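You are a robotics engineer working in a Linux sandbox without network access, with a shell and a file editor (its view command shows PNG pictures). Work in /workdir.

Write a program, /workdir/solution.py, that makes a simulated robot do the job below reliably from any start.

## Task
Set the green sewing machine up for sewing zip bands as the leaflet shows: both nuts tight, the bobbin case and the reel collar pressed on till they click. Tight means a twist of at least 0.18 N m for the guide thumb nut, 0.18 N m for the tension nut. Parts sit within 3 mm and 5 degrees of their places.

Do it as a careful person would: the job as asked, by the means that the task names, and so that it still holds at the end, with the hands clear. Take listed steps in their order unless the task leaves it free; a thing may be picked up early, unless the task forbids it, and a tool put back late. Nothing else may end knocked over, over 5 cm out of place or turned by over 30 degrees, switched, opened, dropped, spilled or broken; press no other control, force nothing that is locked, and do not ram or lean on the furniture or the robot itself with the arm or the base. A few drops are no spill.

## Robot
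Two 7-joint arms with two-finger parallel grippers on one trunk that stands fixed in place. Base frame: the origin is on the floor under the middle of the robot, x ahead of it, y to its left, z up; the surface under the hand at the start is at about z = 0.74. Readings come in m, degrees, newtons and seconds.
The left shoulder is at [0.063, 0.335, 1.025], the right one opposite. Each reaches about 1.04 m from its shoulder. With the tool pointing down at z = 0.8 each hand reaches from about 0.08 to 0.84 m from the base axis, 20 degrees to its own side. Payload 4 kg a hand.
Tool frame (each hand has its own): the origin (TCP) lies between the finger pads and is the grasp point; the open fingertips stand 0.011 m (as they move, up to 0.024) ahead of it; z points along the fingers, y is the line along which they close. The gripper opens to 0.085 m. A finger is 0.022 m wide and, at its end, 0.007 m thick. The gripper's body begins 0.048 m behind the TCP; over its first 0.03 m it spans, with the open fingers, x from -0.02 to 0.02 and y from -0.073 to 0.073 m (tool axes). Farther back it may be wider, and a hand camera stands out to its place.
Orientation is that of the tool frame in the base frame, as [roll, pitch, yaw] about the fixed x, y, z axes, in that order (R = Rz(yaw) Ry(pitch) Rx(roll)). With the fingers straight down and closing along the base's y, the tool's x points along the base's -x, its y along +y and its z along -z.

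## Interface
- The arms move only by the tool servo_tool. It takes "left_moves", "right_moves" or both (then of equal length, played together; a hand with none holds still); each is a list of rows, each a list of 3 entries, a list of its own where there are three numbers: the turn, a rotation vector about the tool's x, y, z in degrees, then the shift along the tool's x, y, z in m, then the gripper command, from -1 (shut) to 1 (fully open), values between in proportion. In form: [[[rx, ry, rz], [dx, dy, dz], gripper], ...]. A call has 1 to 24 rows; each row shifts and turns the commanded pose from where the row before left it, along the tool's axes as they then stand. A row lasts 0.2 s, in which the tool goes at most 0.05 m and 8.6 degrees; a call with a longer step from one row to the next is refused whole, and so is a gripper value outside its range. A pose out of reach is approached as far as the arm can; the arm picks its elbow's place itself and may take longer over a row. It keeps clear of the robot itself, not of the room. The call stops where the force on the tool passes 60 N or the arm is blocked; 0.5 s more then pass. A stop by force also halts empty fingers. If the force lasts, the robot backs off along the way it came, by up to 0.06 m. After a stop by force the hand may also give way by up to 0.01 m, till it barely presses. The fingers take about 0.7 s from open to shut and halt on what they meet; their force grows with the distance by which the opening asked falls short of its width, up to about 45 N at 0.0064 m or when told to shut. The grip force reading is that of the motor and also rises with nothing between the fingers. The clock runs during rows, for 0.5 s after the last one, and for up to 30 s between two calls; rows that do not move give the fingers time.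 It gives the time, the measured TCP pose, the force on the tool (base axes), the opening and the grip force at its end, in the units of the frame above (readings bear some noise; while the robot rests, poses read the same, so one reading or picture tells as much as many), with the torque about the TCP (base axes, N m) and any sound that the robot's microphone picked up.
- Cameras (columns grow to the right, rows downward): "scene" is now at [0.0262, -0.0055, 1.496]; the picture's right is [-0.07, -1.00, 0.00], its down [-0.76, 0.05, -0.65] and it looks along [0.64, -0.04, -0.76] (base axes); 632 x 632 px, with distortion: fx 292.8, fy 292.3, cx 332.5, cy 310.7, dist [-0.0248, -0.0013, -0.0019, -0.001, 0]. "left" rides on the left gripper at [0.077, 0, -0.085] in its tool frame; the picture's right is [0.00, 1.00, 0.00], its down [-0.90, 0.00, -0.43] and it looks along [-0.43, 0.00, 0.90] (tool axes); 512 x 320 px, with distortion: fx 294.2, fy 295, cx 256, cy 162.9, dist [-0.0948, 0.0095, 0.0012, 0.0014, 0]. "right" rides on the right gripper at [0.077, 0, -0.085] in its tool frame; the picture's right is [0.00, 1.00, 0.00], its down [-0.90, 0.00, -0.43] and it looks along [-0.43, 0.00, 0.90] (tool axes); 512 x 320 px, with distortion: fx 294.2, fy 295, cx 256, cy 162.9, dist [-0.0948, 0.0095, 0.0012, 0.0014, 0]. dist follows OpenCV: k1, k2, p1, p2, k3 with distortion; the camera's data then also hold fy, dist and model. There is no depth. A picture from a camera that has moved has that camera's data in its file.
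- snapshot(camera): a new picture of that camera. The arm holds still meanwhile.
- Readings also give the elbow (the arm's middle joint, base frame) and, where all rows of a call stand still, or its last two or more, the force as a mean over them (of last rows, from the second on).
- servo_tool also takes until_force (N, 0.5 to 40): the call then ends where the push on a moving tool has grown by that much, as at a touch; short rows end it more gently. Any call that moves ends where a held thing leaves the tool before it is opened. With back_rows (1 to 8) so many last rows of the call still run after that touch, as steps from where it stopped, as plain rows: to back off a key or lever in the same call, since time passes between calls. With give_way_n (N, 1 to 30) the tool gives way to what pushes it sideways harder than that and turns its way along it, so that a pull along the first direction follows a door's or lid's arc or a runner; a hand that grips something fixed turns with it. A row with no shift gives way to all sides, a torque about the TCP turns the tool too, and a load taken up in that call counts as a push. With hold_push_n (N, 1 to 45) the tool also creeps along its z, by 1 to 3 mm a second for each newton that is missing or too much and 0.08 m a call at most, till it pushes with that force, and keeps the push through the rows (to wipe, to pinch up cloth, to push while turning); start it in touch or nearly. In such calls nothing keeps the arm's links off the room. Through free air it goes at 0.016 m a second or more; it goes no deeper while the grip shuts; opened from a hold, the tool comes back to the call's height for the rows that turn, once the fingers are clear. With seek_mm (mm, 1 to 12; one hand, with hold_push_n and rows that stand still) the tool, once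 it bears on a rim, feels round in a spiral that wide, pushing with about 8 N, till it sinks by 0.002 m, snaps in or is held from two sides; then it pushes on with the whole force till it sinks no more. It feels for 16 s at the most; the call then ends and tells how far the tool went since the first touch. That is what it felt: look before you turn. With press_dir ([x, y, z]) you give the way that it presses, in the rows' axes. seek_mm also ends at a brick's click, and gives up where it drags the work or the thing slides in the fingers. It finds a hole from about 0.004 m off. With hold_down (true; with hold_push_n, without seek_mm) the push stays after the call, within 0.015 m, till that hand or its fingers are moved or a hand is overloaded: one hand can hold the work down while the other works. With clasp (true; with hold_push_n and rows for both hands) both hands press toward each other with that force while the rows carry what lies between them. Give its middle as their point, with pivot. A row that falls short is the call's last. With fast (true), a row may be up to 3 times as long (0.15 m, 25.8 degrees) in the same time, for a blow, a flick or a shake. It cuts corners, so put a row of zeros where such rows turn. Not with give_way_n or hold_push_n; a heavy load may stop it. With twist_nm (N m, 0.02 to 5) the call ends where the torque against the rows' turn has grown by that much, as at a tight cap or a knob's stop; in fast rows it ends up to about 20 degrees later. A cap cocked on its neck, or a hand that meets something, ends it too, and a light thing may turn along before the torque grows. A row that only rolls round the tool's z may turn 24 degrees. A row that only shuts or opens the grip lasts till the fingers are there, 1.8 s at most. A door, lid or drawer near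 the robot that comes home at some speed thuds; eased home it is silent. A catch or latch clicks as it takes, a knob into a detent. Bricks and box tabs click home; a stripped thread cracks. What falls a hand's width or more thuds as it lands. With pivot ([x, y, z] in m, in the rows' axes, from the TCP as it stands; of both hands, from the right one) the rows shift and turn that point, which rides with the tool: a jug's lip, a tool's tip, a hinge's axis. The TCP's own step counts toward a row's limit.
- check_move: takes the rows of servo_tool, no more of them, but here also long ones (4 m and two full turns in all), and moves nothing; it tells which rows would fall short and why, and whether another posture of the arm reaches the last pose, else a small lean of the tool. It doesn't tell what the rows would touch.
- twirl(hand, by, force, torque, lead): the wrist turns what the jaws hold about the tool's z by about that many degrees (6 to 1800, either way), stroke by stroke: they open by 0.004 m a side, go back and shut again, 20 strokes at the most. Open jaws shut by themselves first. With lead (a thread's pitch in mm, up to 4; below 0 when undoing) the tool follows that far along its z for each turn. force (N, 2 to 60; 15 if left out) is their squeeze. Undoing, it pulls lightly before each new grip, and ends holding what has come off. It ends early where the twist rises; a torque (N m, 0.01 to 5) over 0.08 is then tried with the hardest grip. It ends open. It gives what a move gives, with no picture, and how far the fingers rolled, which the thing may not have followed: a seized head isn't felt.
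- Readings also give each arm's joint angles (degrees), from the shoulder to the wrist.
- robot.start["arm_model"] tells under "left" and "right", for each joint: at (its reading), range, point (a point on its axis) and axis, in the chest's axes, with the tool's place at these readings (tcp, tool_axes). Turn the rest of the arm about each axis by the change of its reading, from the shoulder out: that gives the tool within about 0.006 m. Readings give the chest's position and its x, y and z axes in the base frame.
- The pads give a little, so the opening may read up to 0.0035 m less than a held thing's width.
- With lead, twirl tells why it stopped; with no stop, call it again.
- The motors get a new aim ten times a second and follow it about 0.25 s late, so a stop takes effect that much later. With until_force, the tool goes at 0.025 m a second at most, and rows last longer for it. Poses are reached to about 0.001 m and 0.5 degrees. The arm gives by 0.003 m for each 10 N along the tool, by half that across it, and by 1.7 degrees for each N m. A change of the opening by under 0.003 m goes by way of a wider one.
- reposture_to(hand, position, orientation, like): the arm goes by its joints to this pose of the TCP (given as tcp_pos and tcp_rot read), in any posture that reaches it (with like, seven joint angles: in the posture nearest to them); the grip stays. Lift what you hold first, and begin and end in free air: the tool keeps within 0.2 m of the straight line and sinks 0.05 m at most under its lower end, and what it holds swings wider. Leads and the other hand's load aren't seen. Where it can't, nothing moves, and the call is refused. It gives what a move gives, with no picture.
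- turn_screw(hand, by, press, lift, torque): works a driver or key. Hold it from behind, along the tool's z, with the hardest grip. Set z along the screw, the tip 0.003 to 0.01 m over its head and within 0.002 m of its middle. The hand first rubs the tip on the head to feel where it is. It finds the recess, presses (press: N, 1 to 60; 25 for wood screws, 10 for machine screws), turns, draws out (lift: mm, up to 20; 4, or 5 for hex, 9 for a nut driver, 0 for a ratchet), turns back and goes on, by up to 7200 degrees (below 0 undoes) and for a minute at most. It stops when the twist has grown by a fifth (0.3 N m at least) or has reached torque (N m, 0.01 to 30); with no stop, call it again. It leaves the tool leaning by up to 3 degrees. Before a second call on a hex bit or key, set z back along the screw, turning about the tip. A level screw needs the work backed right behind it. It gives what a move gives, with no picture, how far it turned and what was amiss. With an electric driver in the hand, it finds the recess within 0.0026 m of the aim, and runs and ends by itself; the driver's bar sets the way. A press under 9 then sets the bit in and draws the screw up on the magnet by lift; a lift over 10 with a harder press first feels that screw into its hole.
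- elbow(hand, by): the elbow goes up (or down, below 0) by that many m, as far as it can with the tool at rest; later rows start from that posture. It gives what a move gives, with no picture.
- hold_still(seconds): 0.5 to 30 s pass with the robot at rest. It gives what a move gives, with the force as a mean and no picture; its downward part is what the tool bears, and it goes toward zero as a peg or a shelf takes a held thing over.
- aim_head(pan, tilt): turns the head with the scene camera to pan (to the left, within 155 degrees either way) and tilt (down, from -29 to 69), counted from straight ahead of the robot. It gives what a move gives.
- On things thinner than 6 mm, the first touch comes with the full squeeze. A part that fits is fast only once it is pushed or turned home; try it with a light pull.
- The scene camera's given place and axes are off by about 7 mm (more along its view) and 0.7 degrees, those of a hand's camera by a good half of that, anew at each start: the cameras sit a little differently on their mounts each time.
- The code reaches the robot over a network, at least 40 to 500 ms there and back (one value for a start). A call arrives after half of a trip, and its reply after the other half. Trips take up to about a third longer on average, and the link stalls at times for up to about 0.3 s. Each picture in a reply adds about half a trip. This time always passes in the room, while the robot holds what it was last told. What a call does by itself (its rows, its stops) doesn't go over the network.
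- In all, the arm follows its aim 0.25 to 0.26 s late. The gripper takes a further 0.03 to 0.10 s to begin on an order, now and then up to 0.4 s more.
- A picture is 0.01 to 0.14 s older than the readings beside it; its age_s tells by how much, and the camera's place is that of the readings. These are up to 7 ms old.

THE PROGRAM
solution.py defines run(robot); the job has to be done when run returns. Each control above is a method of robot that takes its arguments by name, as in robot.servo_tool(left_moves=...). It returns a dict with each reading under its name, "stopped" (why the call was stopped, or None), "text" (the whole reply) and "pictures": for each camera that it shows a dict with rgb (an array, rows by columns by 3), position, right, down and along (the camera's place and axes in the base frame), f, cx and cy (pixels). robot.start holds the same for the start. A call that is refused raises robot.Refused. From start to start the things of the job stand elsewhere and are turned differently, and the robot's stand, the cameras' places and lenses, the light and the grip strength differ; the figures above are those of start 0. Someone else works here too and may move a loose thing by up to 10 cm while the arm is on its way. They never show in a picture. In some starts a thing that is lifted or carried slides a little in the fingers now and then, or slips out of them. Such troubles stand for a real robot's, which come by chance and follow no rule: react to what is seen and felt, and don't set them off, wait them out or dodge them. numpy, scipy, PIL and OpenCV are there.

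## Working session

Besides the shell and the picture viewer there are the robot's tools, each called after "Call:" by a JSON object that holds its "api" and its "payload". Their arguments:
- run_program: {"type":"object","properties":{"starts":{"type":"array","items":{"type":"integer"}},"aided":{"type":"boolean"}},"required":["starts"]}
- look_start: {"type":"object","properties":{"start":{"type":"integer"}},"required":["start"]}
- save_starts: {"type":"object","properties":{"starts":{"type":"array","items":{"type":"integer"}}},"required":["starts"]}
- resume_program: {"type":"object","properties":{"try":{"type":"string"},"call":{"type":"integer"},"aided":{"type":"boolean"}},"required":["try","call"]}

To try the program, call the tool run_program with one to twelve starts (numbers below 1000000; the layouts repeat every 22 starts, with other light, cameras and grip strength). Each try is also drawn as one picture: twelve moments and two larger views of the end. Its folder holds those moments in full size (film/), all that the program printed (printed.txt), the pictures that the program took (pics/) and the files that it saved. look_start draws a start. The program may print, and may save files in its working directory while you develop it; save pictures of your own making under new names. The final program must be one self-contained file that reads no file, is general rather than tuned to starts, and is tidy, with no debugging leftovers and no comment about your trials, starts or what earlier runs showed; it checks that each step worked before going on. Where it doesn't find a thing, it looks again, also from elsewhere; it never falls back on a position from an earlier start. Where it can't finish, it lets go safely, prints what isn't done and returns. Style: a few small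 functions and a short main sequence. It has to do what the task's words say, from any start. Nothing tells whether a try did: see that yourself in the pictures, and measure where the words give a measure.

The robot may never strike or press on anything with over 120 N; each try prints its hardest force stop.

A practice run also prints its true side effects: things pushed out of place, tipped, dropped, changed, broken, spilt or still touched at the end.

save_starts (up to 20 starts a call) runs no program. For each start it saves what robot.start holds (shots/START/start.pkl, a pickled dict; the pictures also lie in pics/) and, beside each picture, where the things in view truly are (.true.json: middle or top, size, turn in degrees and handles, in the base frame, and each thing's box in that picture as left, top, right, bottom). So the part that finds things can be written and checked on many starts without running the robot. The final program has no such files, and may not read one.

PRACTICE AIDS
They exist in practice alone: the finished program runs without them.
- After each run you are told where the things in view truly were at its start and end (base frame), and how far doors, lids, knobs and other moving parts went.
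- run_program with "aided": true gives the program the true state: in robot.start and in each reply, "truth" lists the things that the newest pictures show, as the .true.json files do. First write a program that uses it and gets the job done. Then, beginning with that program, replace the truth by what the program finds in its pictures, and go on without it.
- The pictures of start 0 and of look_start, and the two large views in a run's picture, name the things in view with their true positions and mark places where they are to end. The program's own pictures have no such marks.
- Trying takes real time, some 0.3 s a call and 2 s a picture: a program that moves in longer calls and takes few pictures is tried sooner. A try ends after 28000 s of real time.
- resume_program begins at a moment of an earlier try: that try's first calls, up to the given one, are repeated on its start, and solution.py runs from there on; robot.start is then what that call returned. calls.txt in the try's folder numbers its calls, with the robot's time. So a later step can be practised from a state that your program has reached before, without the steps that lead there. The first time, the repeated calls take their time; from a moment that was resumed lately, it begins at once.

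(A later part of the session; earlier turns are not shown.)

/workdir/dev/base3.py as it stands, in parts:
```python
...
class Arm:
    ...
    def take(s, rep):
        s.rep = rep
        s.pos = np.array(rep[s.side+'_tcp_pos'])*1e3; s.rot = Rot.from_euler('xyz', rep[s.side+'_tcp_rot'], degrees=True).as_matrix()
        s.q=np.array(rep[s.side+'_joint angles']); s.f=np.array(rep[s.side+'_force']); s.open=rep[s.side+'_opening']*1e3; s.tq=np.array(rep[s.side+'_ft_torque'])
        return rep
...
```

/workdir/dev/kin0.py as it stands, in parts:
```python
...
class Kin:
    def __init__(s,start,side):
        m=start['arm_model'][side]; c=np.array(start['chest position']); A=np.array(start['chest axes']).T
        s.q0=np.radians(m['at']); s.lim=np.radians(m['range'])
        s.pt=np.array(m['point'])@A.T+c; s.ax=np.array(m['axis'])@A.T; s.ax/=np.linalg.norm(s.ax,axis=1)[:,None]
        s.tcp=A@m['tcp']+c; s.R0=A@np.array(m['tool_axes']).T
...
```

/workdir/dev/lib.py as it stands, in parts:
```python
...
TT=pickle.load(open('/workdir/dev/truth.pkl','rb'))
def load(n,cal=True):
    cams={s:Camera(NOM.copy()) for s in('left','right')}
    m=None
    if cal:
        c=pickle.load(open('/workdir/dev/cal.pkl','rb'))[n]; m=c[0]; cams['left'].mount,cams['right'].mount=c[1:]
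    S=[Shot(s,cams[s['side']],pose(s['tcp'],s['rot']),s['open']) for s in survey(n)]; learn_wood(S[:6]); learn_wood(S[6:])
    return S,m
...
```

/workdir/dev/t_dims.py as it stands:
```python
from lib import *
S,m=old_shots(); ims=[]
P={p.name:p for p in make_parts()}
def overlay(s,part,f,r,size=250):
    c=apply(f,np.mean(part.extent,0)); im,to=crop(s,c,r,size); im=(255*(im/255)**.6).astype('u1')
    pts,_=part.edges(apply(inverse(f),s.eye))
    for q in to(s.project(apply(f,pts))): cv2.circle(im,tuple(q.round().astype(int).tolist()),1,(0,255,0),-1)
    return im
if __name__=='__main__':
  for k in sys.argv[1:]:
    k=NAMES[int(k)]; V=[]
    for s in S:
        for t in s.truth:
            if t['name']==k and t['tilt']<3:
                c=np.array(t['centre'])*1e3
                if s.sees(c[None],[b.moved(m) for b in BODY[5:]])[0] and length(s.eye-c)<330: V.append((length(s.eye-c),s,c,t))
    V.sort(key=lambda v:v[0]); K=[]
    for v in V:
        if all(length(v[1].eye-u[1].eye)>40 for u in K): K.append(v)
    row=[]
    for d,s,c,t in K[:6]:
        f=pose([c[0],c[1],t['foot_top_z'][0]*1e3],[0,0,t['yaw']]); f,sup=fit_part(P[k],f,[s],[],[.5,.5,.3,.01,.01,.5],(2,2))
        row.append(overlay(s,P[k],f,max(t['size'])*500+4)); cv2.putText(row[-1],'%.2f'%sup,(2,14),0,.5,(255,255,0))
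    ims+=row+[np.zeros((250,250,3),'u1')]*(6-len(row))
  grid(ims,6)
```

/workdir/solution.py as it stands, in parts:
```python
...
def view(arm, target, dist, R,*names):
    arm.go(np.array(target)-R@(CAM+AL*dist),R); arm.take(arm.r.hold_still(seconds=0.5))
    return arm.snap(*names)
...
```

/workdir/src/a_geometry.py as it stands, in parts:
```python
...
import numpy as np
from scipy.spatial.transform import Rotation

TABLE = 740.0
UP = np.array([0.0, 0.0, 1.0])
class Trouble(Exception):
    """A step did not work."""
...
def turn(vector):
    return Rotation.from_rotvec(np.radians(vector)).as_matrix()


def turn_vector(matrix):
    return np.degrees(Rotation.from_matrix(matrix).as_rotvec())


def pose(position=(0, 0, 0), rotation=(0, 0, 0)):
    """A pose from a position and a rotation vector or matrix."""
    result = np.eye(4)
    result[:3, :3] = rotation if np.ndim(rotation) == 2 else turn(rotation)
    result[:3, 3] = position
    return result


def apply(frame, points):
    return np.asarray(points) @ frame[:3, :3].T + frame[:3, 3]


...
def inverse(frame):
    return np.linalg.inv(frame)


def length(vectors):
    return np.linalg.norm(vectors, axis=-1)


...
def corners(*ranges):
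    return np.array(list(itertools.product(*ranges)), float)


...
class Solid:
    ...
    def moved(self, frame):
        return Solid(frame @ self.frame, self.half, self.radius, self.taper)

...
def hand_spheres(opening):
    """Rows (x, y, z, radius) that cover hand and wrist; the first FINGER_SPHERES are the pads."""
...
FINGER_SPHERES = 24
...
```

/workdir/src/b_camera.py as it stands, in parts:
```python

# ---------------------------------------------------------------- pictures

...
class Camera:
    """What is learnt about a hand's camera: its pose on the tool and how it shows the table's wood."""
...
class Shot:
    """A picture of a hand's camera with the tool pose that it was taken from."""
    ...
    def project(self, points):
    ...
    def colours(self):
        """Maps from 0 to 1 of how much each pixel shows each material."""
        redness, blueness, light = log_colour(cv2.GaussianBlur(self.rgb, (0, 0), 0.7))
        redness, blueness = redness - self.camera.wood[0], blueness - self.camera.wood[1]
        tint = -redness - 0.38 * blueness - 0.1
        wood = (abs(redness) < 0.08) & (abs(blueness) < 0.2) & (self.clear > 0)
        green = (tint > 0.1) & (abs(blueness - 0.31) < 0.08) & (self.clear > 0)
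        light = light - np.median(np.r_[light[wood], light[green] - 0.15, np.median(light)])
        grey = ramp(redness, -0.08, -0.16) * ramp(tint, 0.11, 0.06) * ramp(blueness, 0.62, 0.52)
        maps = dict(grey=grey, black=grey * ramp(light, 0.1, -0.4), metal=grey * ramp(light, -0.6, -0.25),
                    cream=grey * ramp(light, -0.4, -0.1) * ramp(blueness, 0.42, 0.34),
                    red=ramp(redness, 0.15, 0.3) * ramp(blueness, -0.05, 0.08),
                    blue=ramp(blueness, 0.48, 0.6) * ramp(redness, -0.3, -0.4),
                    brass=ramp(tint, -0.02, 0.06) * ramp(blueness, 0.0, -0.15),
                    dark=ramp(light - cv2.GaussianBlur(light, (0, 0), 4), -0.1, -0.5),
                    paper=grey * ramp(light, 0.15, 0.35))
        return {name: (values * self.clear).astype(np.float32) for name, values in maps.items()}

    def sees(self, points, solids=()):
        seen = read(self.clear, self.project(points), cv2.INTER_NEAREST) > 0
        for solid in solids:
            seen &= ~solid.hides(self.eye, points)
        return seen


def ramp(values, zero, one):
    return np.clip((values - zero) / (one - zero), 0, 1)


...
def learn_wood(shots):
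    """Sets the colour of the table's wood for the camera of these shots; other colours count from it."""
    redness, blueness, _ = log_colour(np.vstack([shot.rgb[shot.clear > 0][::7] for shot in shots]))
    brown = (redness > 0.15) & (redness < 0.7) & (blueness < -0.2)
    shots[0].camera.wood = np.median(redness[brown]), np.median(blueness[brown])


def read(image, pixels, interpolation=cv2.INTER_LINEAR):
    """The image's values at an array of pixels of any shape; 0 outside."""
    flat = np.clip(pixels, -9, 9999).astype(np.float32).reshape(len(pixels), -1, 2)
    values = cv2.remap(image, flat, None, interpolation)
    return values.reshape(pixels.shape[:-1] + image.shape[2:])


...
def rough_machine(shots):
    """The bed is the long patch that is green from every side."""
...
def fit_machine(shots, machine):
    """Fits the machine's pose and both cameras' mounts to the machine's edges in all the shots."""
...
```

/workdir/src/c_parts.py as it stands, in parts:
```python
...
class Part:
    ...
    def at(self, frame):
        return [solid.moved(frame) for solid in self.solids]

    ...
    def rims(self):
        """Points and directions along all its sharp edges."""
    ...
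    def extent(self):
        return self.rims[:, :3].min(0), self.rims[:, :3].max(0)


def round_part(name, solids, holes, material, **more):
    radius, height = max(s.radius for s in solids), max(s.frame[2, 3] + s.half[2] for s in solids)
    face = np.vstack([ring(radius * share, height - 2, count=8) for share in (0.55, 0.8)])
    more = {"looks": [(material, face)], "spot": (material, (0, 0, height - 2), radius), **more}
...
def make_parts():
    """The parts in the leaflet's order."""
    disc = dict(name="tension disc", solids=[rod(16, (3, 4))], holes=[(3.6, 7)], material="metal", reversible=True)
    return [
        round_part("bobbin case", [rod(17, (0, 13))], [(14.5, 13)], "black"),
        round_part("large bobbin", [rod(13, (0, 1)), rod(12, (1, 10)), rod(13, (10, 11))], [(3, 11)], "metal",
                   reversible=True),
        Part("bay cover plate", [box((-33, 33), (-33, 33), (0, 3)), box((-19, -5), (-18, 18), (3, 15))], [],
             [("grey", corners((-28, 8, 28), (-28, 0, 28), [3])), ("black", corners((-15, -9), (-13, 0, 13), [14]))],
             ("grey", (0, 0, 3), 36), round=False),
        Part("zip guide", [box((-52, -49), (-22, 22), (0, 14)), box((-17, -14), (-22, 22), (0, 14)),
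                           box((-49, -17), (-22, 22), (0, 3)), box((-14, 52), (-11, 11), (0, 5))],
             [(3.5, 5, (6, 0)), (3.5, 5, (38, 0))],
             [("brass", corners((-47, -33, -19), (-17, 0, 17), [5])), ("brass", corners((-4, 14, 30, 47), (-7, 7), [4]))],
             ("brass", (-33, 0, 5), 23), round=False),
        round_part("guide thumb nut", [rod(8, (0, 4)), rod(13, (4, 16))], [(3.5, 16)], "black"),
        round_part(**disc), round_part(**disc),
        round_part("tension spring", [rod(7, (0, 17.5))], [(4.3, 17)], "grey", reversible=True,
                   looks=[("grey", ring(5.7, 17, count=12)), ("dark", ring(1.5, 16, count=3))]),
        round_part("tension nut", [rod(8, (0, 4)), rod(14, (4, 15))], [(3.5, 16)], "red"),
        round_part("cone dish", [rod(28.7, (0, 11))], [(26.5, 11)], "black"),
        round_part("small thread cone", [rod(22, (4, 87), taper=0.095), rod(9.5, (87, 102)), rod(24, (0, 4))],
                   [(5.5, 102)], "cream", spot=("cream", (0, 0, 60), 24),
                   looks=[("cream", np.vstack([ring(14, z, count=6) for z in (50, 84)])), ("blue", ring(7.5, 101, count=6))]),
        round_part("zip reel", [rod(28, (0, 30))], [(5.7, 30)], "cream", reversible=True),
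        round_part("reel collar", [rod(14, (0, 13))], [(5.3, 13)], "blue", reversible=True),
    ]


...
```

View /workdir/v/a.png

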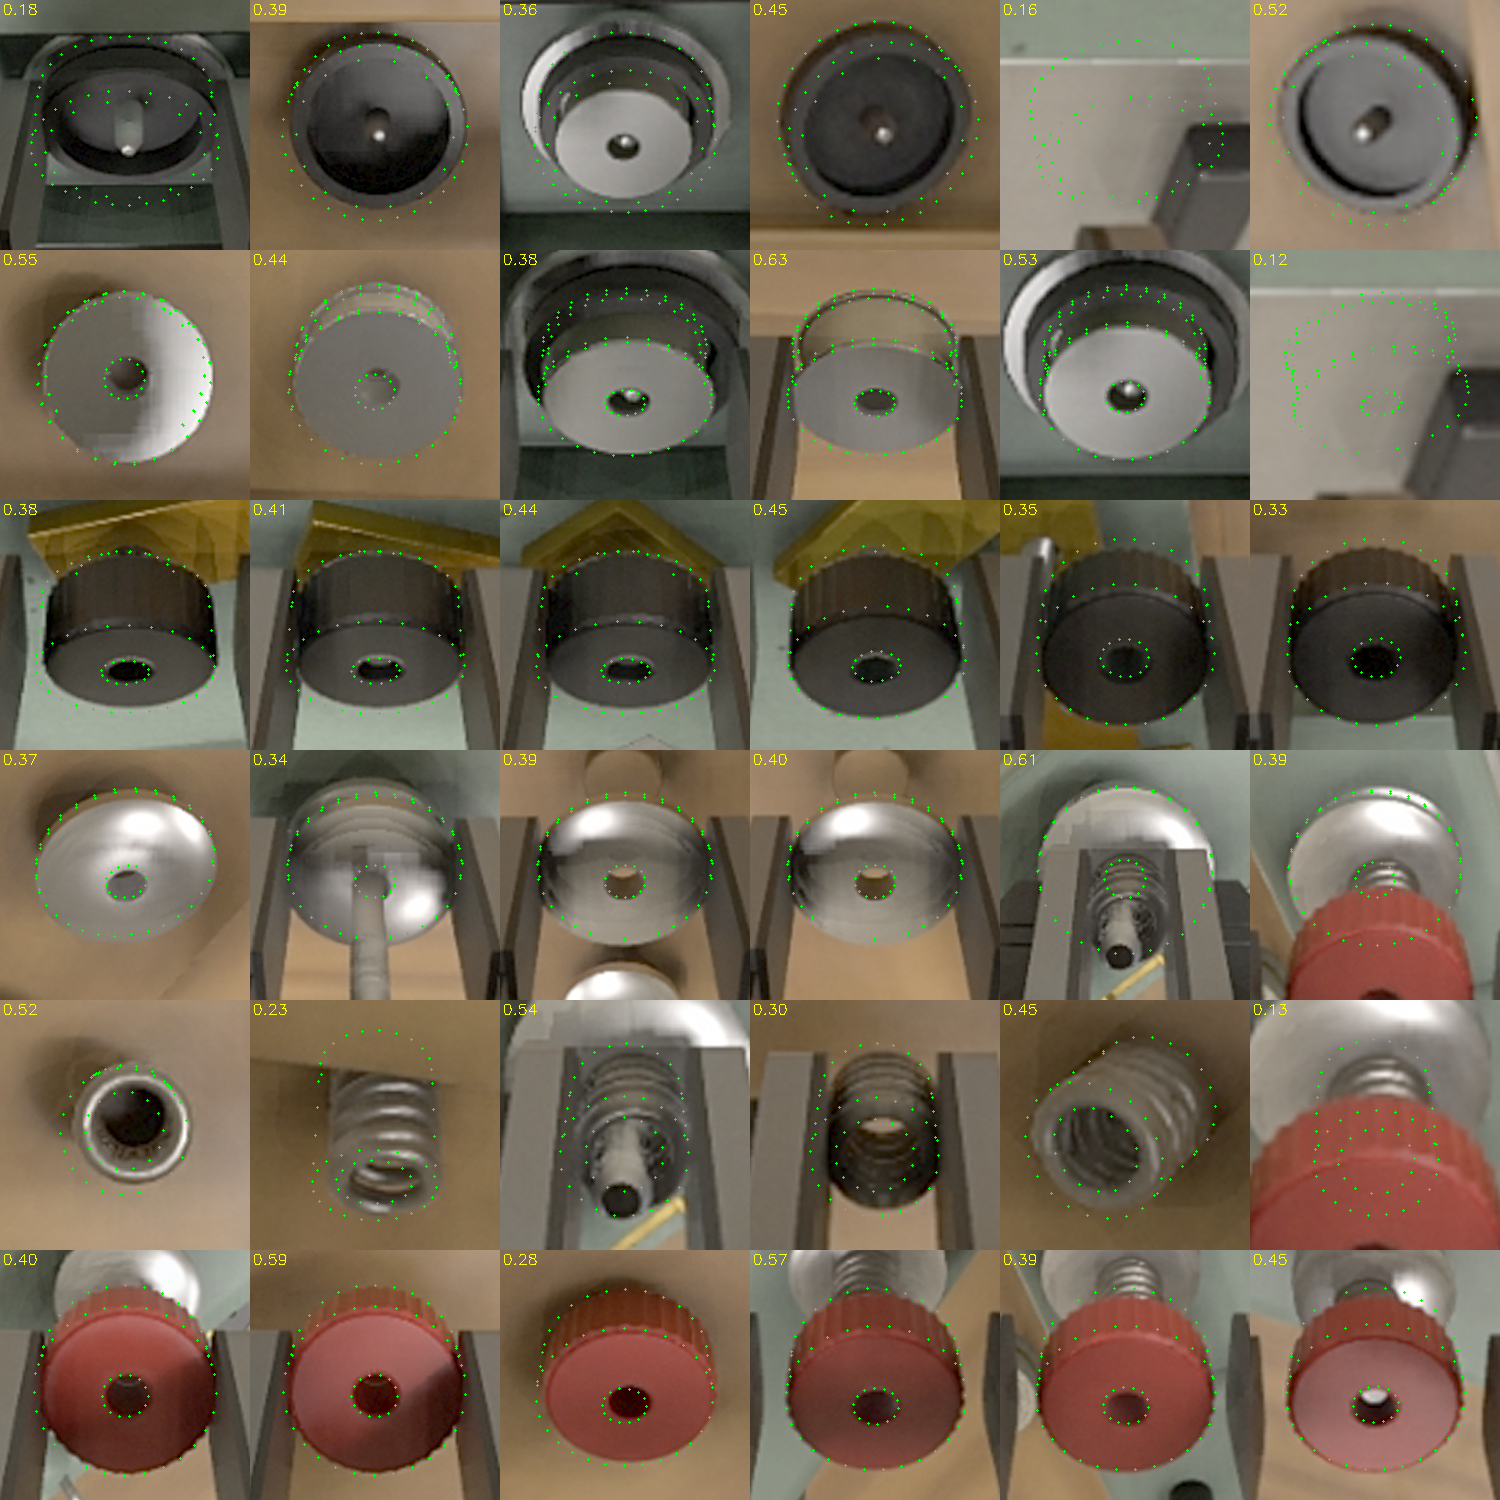

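```bash
cd /workdir
cat > src/d_arm.py <<'E'


# ---------------------------------------------------------------- where an arm can be

DOWN = np.diag([-1.0, 1.0, -1.0])
UPPER_ARM, FOREARM, HAND = 421.0, 314.0, 309.5
WIDE = 85.0


def stack(positions, rotations):
    frames = np.tile(np.eye(4), (len(rotations), 1, 1))
    frames[:, :3, :3], frames[:, :3, 3] = rotations, positions
    return frames


def downward(yaws, leans):
    """Tool orientations for each pair: at yaw 0 the camera is on the robot's side, and a lean above 0 raises it."""
    return turn(np.outer(yaws, UP)) @ DOWN @ turn(np.outer(leans, [0, 1, 0]))


def frames_of(settings):
    """Tool poses from rows of x, y, z, yaw, and the fingers' lean toward x and y."""
    swing = turn(np.c_[settings[:, 5], -settings[:, 4], np.zeros(len(settings))])
    return stack(settings[:, :3], swing @ turn(np.outer(settings[:, 3], UP)) @ DOWN)


def nearest(spheres, solids):
    """The gap between each sphere (x, y, z, radius in the last axis) and the table or the nearest solid."""
    points, radii = spheres[..., :3], spheres[..., 3]
    gaps = np.minimum(points[..., 2] - TABLE - radii, 40.0)
    for solid in solids:
        reach = np.abs(solid.frame[:3, :3]) @ solid.half + 25
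        near = (np.abs(points - solid.frame[:3, 3]) < reach + radii[..., None]).all(-1)
        if near.any():
            gaps[near] = np.minimum(gaps[near], solid.distance(points[near]) - radii[near])
    return gaps


def carried(frames, spheres):
    points = spheres[:, :3] @ frames[:, :3, :3].transpose(0, 2, 1) + frames[:, None, :3, 3]
    return np.concatenate([points, np.broadcast_to(spheres[:, 3:], points.shape[:2] + (1,))], axis=-1)


class Reach:
    """An arm's geometry, with its elbow up."""

    def __init__(self, shoulder):
        self.shoulder = shoulder

    def joints(self, frames):
        """Elbow, wrist, the camera's turn away from the elbow, and the room left to the nearest joint limit."""
        x, z = frames[:, :3, 0], frames[:, :3, 2]
        wrist = frames[:, :3, 3] - HAND * z
        span = length(wrist - self.shoulder)
        out = (wrist - self.shoulder) / span[:, None]
        along = (UPPER_ARM ** 2 - FOREARM ** 2 + span ** 2) / (2 * span)
        rise = UP - out * out[:, 2:]
        rise *= (np.sqrt(np.maximum(UPPER_ARM ** 2 - along ** 2, 0)) / length(rise))[:, None]
        elbow = self.shoulder + out * along[:, None] + rise
        back = (elbow - wrist) / length(elbow - wrist)[:, None]
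        bend = np.degrees(np.arccos(np.clip(-(back * z).sum(1), -1, 1)))
        roll = np.degrees(np.arctan2((np.cross(x, back) * z).sum(1), (back * x).sum(1))) % 360
        ease = np.min([722 - span, span - 285, bend - 18, 108 - bend, roll - 22, 338 - roll], axis=0)
        return elbow, wrist, roll, ease

    def room(self, frames, opening, solids, load=None):
        """For each tool pose, the gap to the surroundings and the room to the joint limits.
        The pads may come 3 mm closer than the rest; load holds spheres that ride with the tool."""
        elbow, wrist, _, ease = self.joints(frames)
        spheres = carried(frames, np.vstack([hand_spheres(opening)] + ([] if load is None else [load])))
        low_elbow = elbow - UP * 0.3 * np.maximum(elbow[:, 2:] - wrist[:, 2:], 0)
        forearm = [np.c_[wrist + (low_elbow - wrist) * share, np.full(len(frames), 50)] for share in (0.15, 0.3, 0.5, 0.7)]
        gaps = nearest(np.concatenate([spheres, np.stack(forearm, axis=1)], axis=1), solids)
        gaps[:, :FINGER_SPHERES] += 3
        return gaps.min(1), ease

    def setting(self, frame):
        """The row for frames_of, with the yaw counted so that going from row to row avoids the wrist's stop."""
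        z = frame[:3, 2]
        lean = z[:2] / max(length(z[:2]), 1e-9) * np.degrees(np.arctan2(length(z[:2]), -z[2]))
        x = turn([lean[1], -lean[0], 0]).T @ frame[:3, 0]
        _, wrist, roll, _ = self.joints(frame[None])
        about = np.degrees(np.arctan2(*(wrist[0] - self.shoulder)[1::-1])) + roll[0]
        return np.r_[frame[:3, 3], about + (np.degrees(np.arctan2(-x[1], -x[0])) - about + 180) % 360 - 180, lean]

    def waypoints(self, start, goal):
        """Settings that a route may go through: over either end, drawn in or not, and between them."""
        rows = []
        for end, other in ((start, goal), (goal, start)):
            out = (end[:2] - self.shoulder[:2]) / length(end[:2] - self.shoulder[:2])
            for lift, pull in itertools.product((0, 30, 70, 120, 190, 260, 330), (0, 50, 120)):
                place = end[:3] + np.r_[-out * pull, lift]
                rows += [np.r_[place, end[3:]], np.r_[place, other[3], end[4:]], np.r_[place, end[3], out * 15]]
        middle = (start + goal) / 2
        for x, y, z in itertools.product((400, middle[0], 760), (start[1], middle[1], goal[1]), (870, 960, 1060)):
            rows.append(np.r_[x, y, z, middle[3], np.interp(x, (400, 760), (0, 25)), 0])
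        return np.array(rows)

    def route(self, start, goal, opening, solids, load=None):
        """The settings of a short free way between two tool poses, or None."""
        start, goal = self.setting(start), self.setting(goal)
        nodes = np.vstack([start, goal, self.waypoints(start, goal)])
        gaps, ease = self.room(frames_of(nodes), opening, solids, load)
        keep = (np.arange(len(nodes)) < 2) | ((gaps > MARGIN) & (ease > 0))
        nodes, gaps, ease = nodes[keep], np.minimum(gaps[keep] - 1, MARGIN), np.minimum(ease[keep] - 3, 0)

        def free(a, b):
            share = np.linspace(0, 1, int(3 + 4 * rows_between(nodes[a], nodes[b])))
            way = share * 45 * rows_between(nodes[a], nodes[b])
            found = self.room(frames_of(nodes[a] + np.outer(share, nodes[b] - nodes[a])), opening, solids, load)
            needed = np.minimum(np.minimum(gaps[a] + 0.1 * way, gaps[b] + 0.1 * way[::-1]), MARGIN)
            return np.all(found[0] > needed) and np.all(found[1] > min(ease[a], ease[b]))

        change = nodes[:, None] - nodes
        cost = rows_between(0, change) + length(change[..., :3]) / 90 + 4
        known = set()
        for _ in range(1500):
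            distance, before = dijkstra(cost, indices=0, return_predecessors=True)
            if np.isinf(distance[1]):
                return None
            path = [1]
            while path[0] != 0:
                path.insert(0, before[path[0]])
            for leg in sorted(zip(path, path[1:]), key=lambda pair: min(pair)):
                if leg not in known and not free(*leg):
                    cost[leg] = np.inf
                    break
                known.add(leg)
            else:
                return nodes[path]
        return None


MARGIN = 16.0


def rows_between(a, b):
    """How many rows of 45 mm and 8 degrees it takes from one setting to another."""
    change = b - a
    return np.maximum(length(change[..., :3]) / 45, (abs(change[..., 3]) + length(change[..., 4:])) / 8)


# ---------------------------------------------------------------- moving an arm

class Lost(Trouble):
    """The part has left the fingers."""


class Arm(Reach):
    """One arm: its readings, the pose that it was last sent to (aim), and its moves."""

    def __init__(self, robot, side):
        self.robot, self.side, self.sign = robot, side, 1 if side == "left" else -1
        start = robot.start
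        super().__init__(1000 * (np.array(start["chest position"]) + start["arm_model"][side]["point"][1]))
        self.shoulder[1] = 335 * self.sign
        self.take(start)
        self.aim, self.asked, self.moves, self.sounds = self.tool, WIDE, 1, []
        picture = start["pictures"][side]
        left, _, right = np.linalg.svd(np.array([picture["right"], picture["down"], picture["along"]]).T)
        self.camera = Camera(inverse(self.tool) @ pose(1000 * np.array(picture["position"]), left @ right))
        self.home = stack([330, 520 * self.sign, 1100], downward([180], [0]))[0]

    def take(self, reply):
        def reading(name):
            return np.array(reply.get(f"{self.side}_mean {name}", reply[f"{self.side}_{name}"]))
        self.tool = pose(1000 * reading("tcp_pos"), Rotation.from_euler("xyz", reading("tcp_rot"), True).as_matrix())
        self.force, self.torque = reading("force"), reading("ft_torque")
        self.opening, self.elbow = 1000 * reading("opening"), 1000 * reading("elbow")
        return reply

    def play(self, frames, **options):
        """Sends the tool through these poses; gives why it stopped early, if it did."""
        for first in range(0, len(frames), 24):
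            rows = []
            for frame in frames[first:first + 24]:
                step = inverse(self.aim) @ frame
                spin, shift = turn_vector(step[:3, :3]).round(1), step[:3, 3].round(1)
                rows.append([spin.tolist(), (shift / 1000).round(4).tolist(), self.asked / 42.5 - 1])
                self.aim = self.aim @ pose(shift, spin)
            reply = self.take(self.robot.servo_tool(**{f"{self.side}_moves": rows}, **options))
            self.sounds.append(str(reply.get("heard")))
            stopped = reply["stopped"] or next((key for key in reply if "out of reach" in key), None)
            if stopped:
                self.aim = self.tool
                if "left the tool" in stopped:
                    raise Lost("it slipped out of the fingers")
                return stopped
        return None

    def glide(self, goal, speed=1.0):
        """Goes straight to a pose or setting through free air, gently at both ends."""
        start = self.setting(self.aim)
        goal = self.setting(goal) if goal.ndim == 2 else goal
        steps = np.r_[0.4, np.ones(int(rows_between(start, goal) / speed)), 0.7, 0.4, 0.15, 0.05, 0]
        stopped = self.play(frames_of(start + np.outer(np.cumsum(steps) / steps.sum(), goal - start)))
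        if stopped:
            raise Trouble(f"the {self.side} arm was stopped: {stopped}")
        error = inverse(self.aim) @ self.tool
        if length(self.force) < 3:
            self.moves = self.moves + 1 if length(error[:3, 3]) < 4 else 1
            gain = max(1 / self.moves, 0.25)
            self.aim = self.aim @ pose(gain * error[:3, 3], gain * turn_vector(error[:3, :3]))

    def feel(self, goal, force):
        """Goes straight toward a pose till the push has grown by force; tells whether it touched."""
        way = goal[:3, 3] - self.aim[:3, 3]
        count = int(length(way) / 4) + 1
        frames = [pose(-way * share) @ goal for share in np.linspace(1, 0, count + 1)[1:]]
        return self.play(frames, until_force=force) is not None

    def set_opening(self, width):
        width = float(np.clip(width, 0, WIDE))
        if abs(width - self.asked) > 0.5:
            self.asked = width
            self.play([self.aim] * 2)

    def follow(self, route):
        for setting in route[1:]:
            self.glide(setting)
        if length(self.elbow - self.joints(self.tool[None])[0][0]) > 60:
            self.take(self.robot.elbow(hand=self.side, by=0.2))
            self.aim = self.tool

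    def unfold(self):
        """Goes to its home pose in a posture with the elbow up."""
        angles = Rotation.from_matrix(self.home[:3, :3]).as_euler("xyz", degrees=True)
        self.take(self.robot.reposture_to(hand=self.side, position=(self.home[:3, 3] / 1000).tolist(),
                                          orientation=angles.tolist(), like=[-34, 0, 0, 97, 0, 83, 34]))
        self.aim, self.moves = self.tool, 1

    def shoot(self):
        self.take(self.robot.hold_still(seconds=0.5))
        picture = self.robot.snapshot(camera=self.side)["pictures"][self.side]
        return Shot(picture, self.camera, self.tool, self.opening)
E
sed -i 's/^from scipy.spatial.transform import Rotation/from scipy.sparse.csgraph import dijkstra\nfrom scipy.spatial.transform import Rotation/' src/a_geometry.py
python - <<'E'
import pickle,numpy as np
s=pickle.load(open('shots/3/start.pkl','rb'))
for k in('left','right'): print(np.round(s['arm_model'][k]['point'],4).tolist()); print(np.round(s['arm_model'][k]['axis'],2).tolist())
E
grep -h "mean" runs/02[0-4]*/printed.txt | head -3 | cut -c1-400; grep -n "seek\|stopped" runs/024*/calls.txt | head -5 | cut -c1-300
```

```text
[[0.06, 0.33, -0.1284], [0.0608, 0.3353, 0.0], [0.104, 0.3356, 0.206], [0.1435, 0.3238, 0.4124], [0.3278, 0.2273, 0.3975], [0.4228, 0.181, 0.3897], [0.4227, 0.1809, 0.2223]]
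[[0.0, 0.0, -1.0], [0.14, 0.99, 0.0], [0.2, -0.03, 0.98], [0.43, 0.9, -0.06], [0.9, -0.44, -0.07], [0.44, 0.9, 0.0], [0.0, 0.0, -1.0]]
[[0.06, -0.33, -0.1284], [0.0621, -0.335, 0.0], [0.0626, -0.3417, 0.2104], [0.0576, -0.3369, 0.4207], [0.2355, -0.2347, 0.4577], [0.3274, -0.1855, 0.4765], [0.3274, -0.1853, 0.309]]
[[0.0, 0.0, 1.0], [-0.39, 0.92, 0.0], [0.01, 0.0, -1.0], [-0.47, 0.88, -0.0], [-0.87, -0.46, -0.18], [-0.47, 0.88, 0.0], [-0.0, 0.0, 1.0]]
```

```bash
cd /workdir && python - <<'E'
s=open('src/d_arm.py').read()
s=s.replace('''        super().__init__(1000 * (np.array(start["chest position"]) + start["arm_model"][side]["point"][1]))
        self.shoulder[1] = 335 * self.sign
''','''        super().__init__(1000 * np.array(start["chest position"]) + [60, 335 * self.sign, 0])
''')
open('src/d_arm.py','w').write(s)
E
cat > src/e_bench.py <<'E'


# ---------------------------------------------------------------- the bench

# For the left hand: where its camera stands, and the tool's yaw and lean. The right hand's are mirrored.
SURVEY = [((420, 440, 1140), 180, 15), ((600, 440, 1150), 180, 25), ((770, 420, 1150), 180, 28),
          ((770, 110, 1150), 180, 25), ((600, 130, 1150), 180, 25), ((560, 230, 1140), 270, 0),
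          ((420, 120, 1140), 180, 15), ((560, -60, 1150), 90, 0)]


def backdrop(shots, machine):
    """Solids for the leaflets and the wall, which rise behind the machine and lean away from it."""
    xs, ys = np.arange(700, 1100, 5.0), np.arange(-560, 760, 5.0)
    grid = np.stack(np.meshgrid(xs, ys, [TABLE]), -1)[:, :, 0]
    seen = np.array([shot.sees(grid, [solid.moved(machine) for solid in BODY]) for shot in shots])
    wood = np.array([read(shot.colours["wood"], shot.project(grid)) > 0.5 for shot in shots]) & seen
    covered = ((wood.sum(0) <= 0.25 * seen.sum(0)) & (seen.any(0) | (xs > 850))).astype(np.uint8)
    covered = cv2.morphologyEx(covered, cv2.MORPH_CLOSE, np.ones((3, 3), np.uint8))
    covered = cv2.morphologyEx(covered, cv2.MORPH_OPEN, np.ones((23, 23), np.uint8))
    solids = [box((1010, 1100), (-900, 900), (TABLE, 1600))]
    for first in range(0, len(ys), 12):
        rows, columns = np.nonzero(covered[first:first + 12])
        if len(columns) and xs[columns.min()] < 930:
            foot = pose([xs[columns.min()] - 4, 0, TABLE], [0, 36, 0])
            solids.append(box((0, 120), (ys[first + rows.min()] - 8, ys[first + rows.max()] + 8), (0, 335)).moved(foot))
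    return solids


class Bench:
    """Both arms and all that is known of the work on the table."""

    def __init__(self, robot):
        self.arms = [Arm(robot, "left"), Arm(robot, "right")]
        self.parts = make_parts()
        self.machine, self.body, self.fixed, self.busy = None, [], [], None

    def solids(self, *without):
        """Everything that a hand has to keep clear of, but for the given parts."""
        loose = [part for part in self.parts if part.pose is not None and part not in without]
        return self.fixed + [solid for part in loose for solid in part.at(part.pose)]

    def travel(self, arm, goal, held=None, grasp=None):
        """Takes the arm to a pose by a free route, once the other arm is out of the way."""
        if self.busy not in (None, arm):
            self.park()
        self.busy = arm
        load = None if held is None else carried(grasp[None], held.spheres)[0]
        route = arm.route(arm.aim, goal, arm.opening, self.solids(held), load)
        if route is None:
            raise Trouble(f"the {arm.side} arm has no free way")
        arm.follow(route)

    def park(self):
        if self.busy:
            self.travel(self.busy, self.busy.home)
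            self.busy = None

    def survey(self):
        """Looks over the whole table from high above with both hands' cameras."""
        shots = []
        for arm in self.arms:
            for eye, yaw, lean in SURVEY:
                axes = downward([yaw * arm.sign], [lean])[0]
                self.travel(arm, pose(np.multiply(eye, [1, arm.sign, 1]) - axes @ arm.camera.mount[:3, 3], axes))
                arm.set_opening(WIDE)
                shots.append(arm.shoot())
            learn_wood(shots[-len(SURVEY):])
        return shots

    def find_machine(self, shots):
        self.machine = fit_machine(shots, rough_machine(shots))
        self.body = [solid.moved(self.machine) for solid in BODY]
        self.fixed = self.body + [solid.moved(self.machine) for solid in CONTROLS + POSTS + SEATS]
        self.fixed += backdrop(shots, self.machine)

    def viewpoint(self, arm, point, slant, distance=180, avoid=()):
        """A free pose from which the hand's camera sees a point, about slant degrees from straight above
        and not from where the shots in avoid were taken; with its cost."""
        yaws, leans, ranges = corners(range(0, 360, 15), (-15, -5, 7, 20, 33, 48), distance + np.array([0, 50, 110])).T
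        axes = downward(yaws, leans)
        sight = axes @ arm.camera.mount[:3, :3] @ [0, -0.1, 0.995]
        eyes = point - sight * ranges[:, None]
        frames = stack(eyes - axes @ arm.camera.mount[:3, 3], axes)
        solids = self.solids()
        gaps, ease = arm.room(frames, WIDE, solids)
        rays = point + UP * 8 + (eyes - point)[:, None] * np.linspace(0.2, 1, 17)[:, None]
        blocked = nearest(np.concatenate([rays, np.zeros(rays.shape[:2] + (1,))], axis=-1), self.body).min(1) < 14
        roll = arm.joints(frames)[2] - arm.joints(arm.aim[None])[2]
        cost = abs(abs(19.5 - leans) - slant) / 6 + (ranges - distance) / 25 + abs(roll) / 60 + 8 * blocked
        for shot in avoid:
            cost += 6 * ramp(length(sight - (point - shot.eye) / length(point - shot.eye)), 0.5, 0.1)
        cost[(gaps < MARGIN + 4) | (ease < 4)] = np.inf
        return frames[cost.argmin()], cost.min()

    def look_at(self, arm, point, slant, **options):
        """Takes a close picture of a point, with this arm unless the other gets a much better view."""
        views = [(self.viewpoint(other, point, slant, **options), other) for other in self.arms]
        (frame, cost), arm = min(views, key=lambda view: view[0][1] + 5 * (view[1] is not arm))
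        if np.isinf(cost):
            raise Trouble("no camera gets a view of it")
        self.travel(arm, frame)
        arm.set_opening(WIDE)
        return arm.shoot()
E
python - <<'E'
s=open('src/b_camera.py').read()
s=s.replace("paper=grey * ramp(light, 0.15, 0.35))","wood=ramp(abs(redness), 0.14, 0.08) * ramp(tint, 0.0, -0.04))")
open('src/b_camera.py','w').write(s)
s=open('src/c_parts.py').read()
s=s.replace('''        return self.rims[:, :3].min(0), self.rims[:, :3].max(0)
''','''        return self.rims[:, :3].min(0), self.rims[:, :3].max(0)

    @functools.cached_property
    def spheres(self):
        return np.c_[self.rims[::3, :3], np.zeros(len(self.rims[::3]))]
''')
s=s.replace('[rod(17, (0, 13))], [(14.5, 13)]','[rod(17, (0, 8)), rod(2.4, (8, 13))], [(14, 8)]')
open('src/c_parts.py','w').write(s)
E
cat > dev/build.py <<'E'
import glob,sys
s=''.join(open(f).read() for f in sorted(glob.glob('/workdir/src/[a-y]_*.py')))
for f in sys.argv[1:]: s+='\n\n'+open(f).read()
open('/workdir/solution.py','w').write(s)
E
cat > dev/hooks.py <<'E'
import pickle, time, traceback
DEBUG={}
np.set_printoptions(suppress=True,precision=1,linewidth=200)
class Log:
    f=None; n=0; truth={}; clock=0
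def log(*a):
    if Log.f is None: Log.f=open('log.txt','w')
    print('[%4.0f]'%Log.clock,*a,file=Log.f,flush=True)
_take=Arm.take
def take(self,reply):
    Log.clock=reply.get('clock',Log.clock); self.reply=reply; return _take(self,reply)
Arm.take=take
def shoot(self):
    self.take(self.robot.hold_still(seconds=0.5))
    r=self.robot.snapshot(camera=self.side); p=r['pictures'][self.side]
    s=Shot(p,self.camera,self.tool,self.opening); s.truth=r.get('truth'); s.n=Log.n; Log.n+=1
    pickle.dump(dict({k:v for k,v in p.items() if k!='rgb'},png=cv2.imencode('.png',p['rgb'])[1],side=self.side,tool=self.tool,open=self.opening,truth=s.truth,mount=self.camera.mount,wood=self.camera.wood,clock=Log.clock),open('s%03d.pkl'%s.n,'wb'))
    return s
Arm.shoot=shoot
E
cat > dev/collect.py <<'E'
def run(robot):
    b=Bench(robot)
    for a in b.arms: a.unfold(); log(a.side,a.reply[a.side+'_joint angles'],list(a.reply))
    S=b.survey(); b.find_machine(S); log(b.machine[:3,3],DEBUG)
    T=[]
    for s in S:
        for t in s.truth:
            if not any(t['name']==u['name'] and np.allclose(t['centre'],u['centre'],atol=.01) for u in T): T.append(t)
    for p in b.parts:
        t=next((t for t in T if t['name']==p.name),None)
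        if t: T.remove(t); p.pose=pose([*np.multiply(t['centre'][:2],1e3),t['foot_top_z'][0]*1e3],[0,0,t['yaw']]); p.c=np.multiply(t['centre'],1e3)
        else: log('no truth',p.name)
    idx=[]
    for p in sorted([p for p in b.parts if p.pose is not None],key=lambda p:p.c[1]):
        a=b.arms[int(p.c[1]<0)]
        try:
            s1=b.look_at(a,p.c,0,distance=180+60*(p.extent[1][0]>25)); s2=b.look_at(b.busy,p.c,33,avoid=[s1],distance=180+60*(p.extent[1][0]>25)); idx.append((p.name,p.c,s1.n,s2.n))
            a=b.busy; e,w,roll,ease=a.joints(a.tool[None]); log(p.name,a.side,a.setting(a.tool),'err',a.tool[:3,3]-a.aim[:3,3],'roll',roll,'q',a.reply[a.side+'_joint angles'],'elbow',a.elbow-e[0])
        except Trouble as e: log(p.name,'TROUBLE',e)
    pickle.dump(dict(idx=idx,machine=b.machine,cams={a.side:(a.camera.mount,a.camera.wood) for a in b.arms}),open('index.pkl','wb'))
    b.park()
E
cat > dev/t_plan.py <<'E'
from lib import *
class Fake:
    def __init__(s,n): s.start=pickle.load(open(f'/workdir/shots/{n}/start.pkl','rb'))
def bench(n):
    b=Bench(Fake(n)); S,m=load(n)
    for a in b.arms: a.aim=a.tool=a.home
    b.arms[0].camera,b.arms[1].camera=S[0].camera,S[-1].camera
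    b.machine=m; b.body=[s.moved(m) for s in BODY]; b.fixed=b.body+[s.moved(m) for s in CONTROLS+POSTS+SEATS]+backdrop(S,m)
    T=list(TT[n])
    for p in b.parts:
        t=next((t for t in T if t['name']==p.name),None); T.remove(t)
        p.c=np.multiply(t['centre'],1e3); p.pose=pose(p.c,turn([0,0,t['yaw']])@turn([t['tilt'],0,0]))@pose(-np.mean(p.extent,0))
    return b
if __name__=='__main__':
  def follow(a,route): a.aim=a.tool=frames_of(route[-1:])[0]; L.append(len(route)-1)
  Arm.follow=follow; Arm.set_opening=lambda a,w:None
  class Sh: pass
  def shoot(a): s=Sh(); s.eye=(a.tool@a.camera.mount)[:3,3]; return s
  Arm.shoot=shoot; learn_wood_=learn_wood
  for n in map(int,sys.argv[1:]):
    b=bench(n); L=[]; t=time.time()
    print(n,[(t['centre'][0]*1e3-96,t['centre'][1]*1e3-210,t['centre'][1]*1e3+210) for t in TT[n] if t['name']=='leaflet'],[(apply(s.frame,-s.half*[1,1,1])[:2].round().tolist()) for s in b.fixed[27:]])
    for a in b.arms:
        print([round(a.joints(pose(np.multiply(eye,[1,a.sign,1])-downward([yaw*a.sign],[lean])[0]@a.camera.mount[:3,3],downward([yaw*a.sign],[lean])[0])[None])[3][0]) for eye,yaw,lean in SURVEY],a.joints(a.home[None]))
    for p in sorted(b.parts,key=lambda p:p.c[1]):
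        try: s1=b.look_at(b.arms[int(p.c[1]<0)],p.c,0); s2=b.look_at(b.busy,p.c,33,avoid=[s1])
        except Trouble as e: print(p.name,e); continue
        print('   ',p.name,b.busy.side,[(round(length(s.eye-p.c)),round(np.degrees(np.arccos((s.eye-p.c)[2]/length(s.eye-p.c))))) for s in(s1,s2)],L); L.clear()
    print(time.time()-t)
E
python dev/t_plan.py 4 21
```

```text
4 [(846.0, 0.0, 420.0)] [[841.0, -28.0], [841.0, 32.0], [841.0, 92.0], [846.0, 152.0], [846.0, 212.0], [846.0, 272.0], [851.0, 332.0], [851.0, 392.0]]
[39, 27, 33, 44, 32, 22, 41, 11] (array([[  72.7,  343.6, 1445.2]]), array([[ 330. ,  520. , 1409.5]]), array([145.6]), array([24.5]))
[40, 28, 34, 44, 32, 21, 42, 11] (array([[  72.7, -343.6, 1445.2]]), array([[ 330. , -520. , 1409.5]]), array([214.4]), array([24.5]))
    tension disc right [(180, 0), (180, 35)] [1, 1]
    cone dish right [(180, 0), (180, 35)] [1, 1]
    tension disc right [(180, 0), (180, 35)] [1, 1]
    zip guide right [(180, 0), (180, 35)] [1, 2]
    small thread cone right [(180, 0), (180, 28)] [2, 1]
    guide thumb nut right [(180, 0), (180, 35)] [2, 1]
    zip reel left [(180, 0), (180, 35)] [1, 1, 1]
    tension spring left [(180, 0), (180, 35)] [2, 1]
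    reel collar left [(180, 0), (180, 35)] [1, 1]
    bay cover plate left [(180, 0), (180, 35)] [1, 1]
    tension nut left [(180, 0), (180, 35)] [1, 1]
    large bobbin left [(180, 0), (180, 35)] [1, 1]
    bobbin case left [(180, 0), (180, 35)] [1, 1]
13.834511995315552
21 [(750.0, 86.0, 506.0)] [[756.0, 32.0], [756.0, 92.0], [756.0, 152.0], [751.0, 212.0], [746.0, 272.0], [746.0, 332.0], [746.0, 392.0], [746.0, 452.0], [766.0, 512.0]]
[39, 27, 33, 45, 31, 21, 41, 12] (array([[  72.6,  343.8, 1445.5]]), array([[ 330. ,  520. , 1409.5]]), array([145.6]), array([24.6]))
[39, 28, 34, 43, 32, 22, 42, 10] (array([[  72.6, -343.8, 1445.5]]), array([[ 330. , -520. , 1409.5]]), array([214.4]), array([24.6]))
    guide thumb nut right [(180, 0), (180, 35)] [1, 1]
    tension disc right [(180, 0), (180, 35)] [1, 1]
    zip guide right [(180, 0), (180, 35)] [1, 2]
    tension disc right [(180, 0), (180, 35)] [1, 1]
    cone dish right [(180, 0), (180, 35)] [1, 1]
    small thread cone right [(180, 0), (180, 28)] [1, 1]
    zip reel right [(180, 0), (230, 35)] [2, 2]
    tension spring left [(180, 0), (180, 28)] [2, 1, 1]
    bobbin case left [(180, 0), (180, 35)] [2, 1]
    reel collar left [(180, 0), (180, 35)] [1, 1]
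    bay cover plate left [(180, 0), (180, 35)] [1, 2]
    large bobbin left [(180, 0), (180, 35)] [1, 1]
    tension nut left [(180, 0), (180, 35)] [1, 1]
14.979546785354614
```

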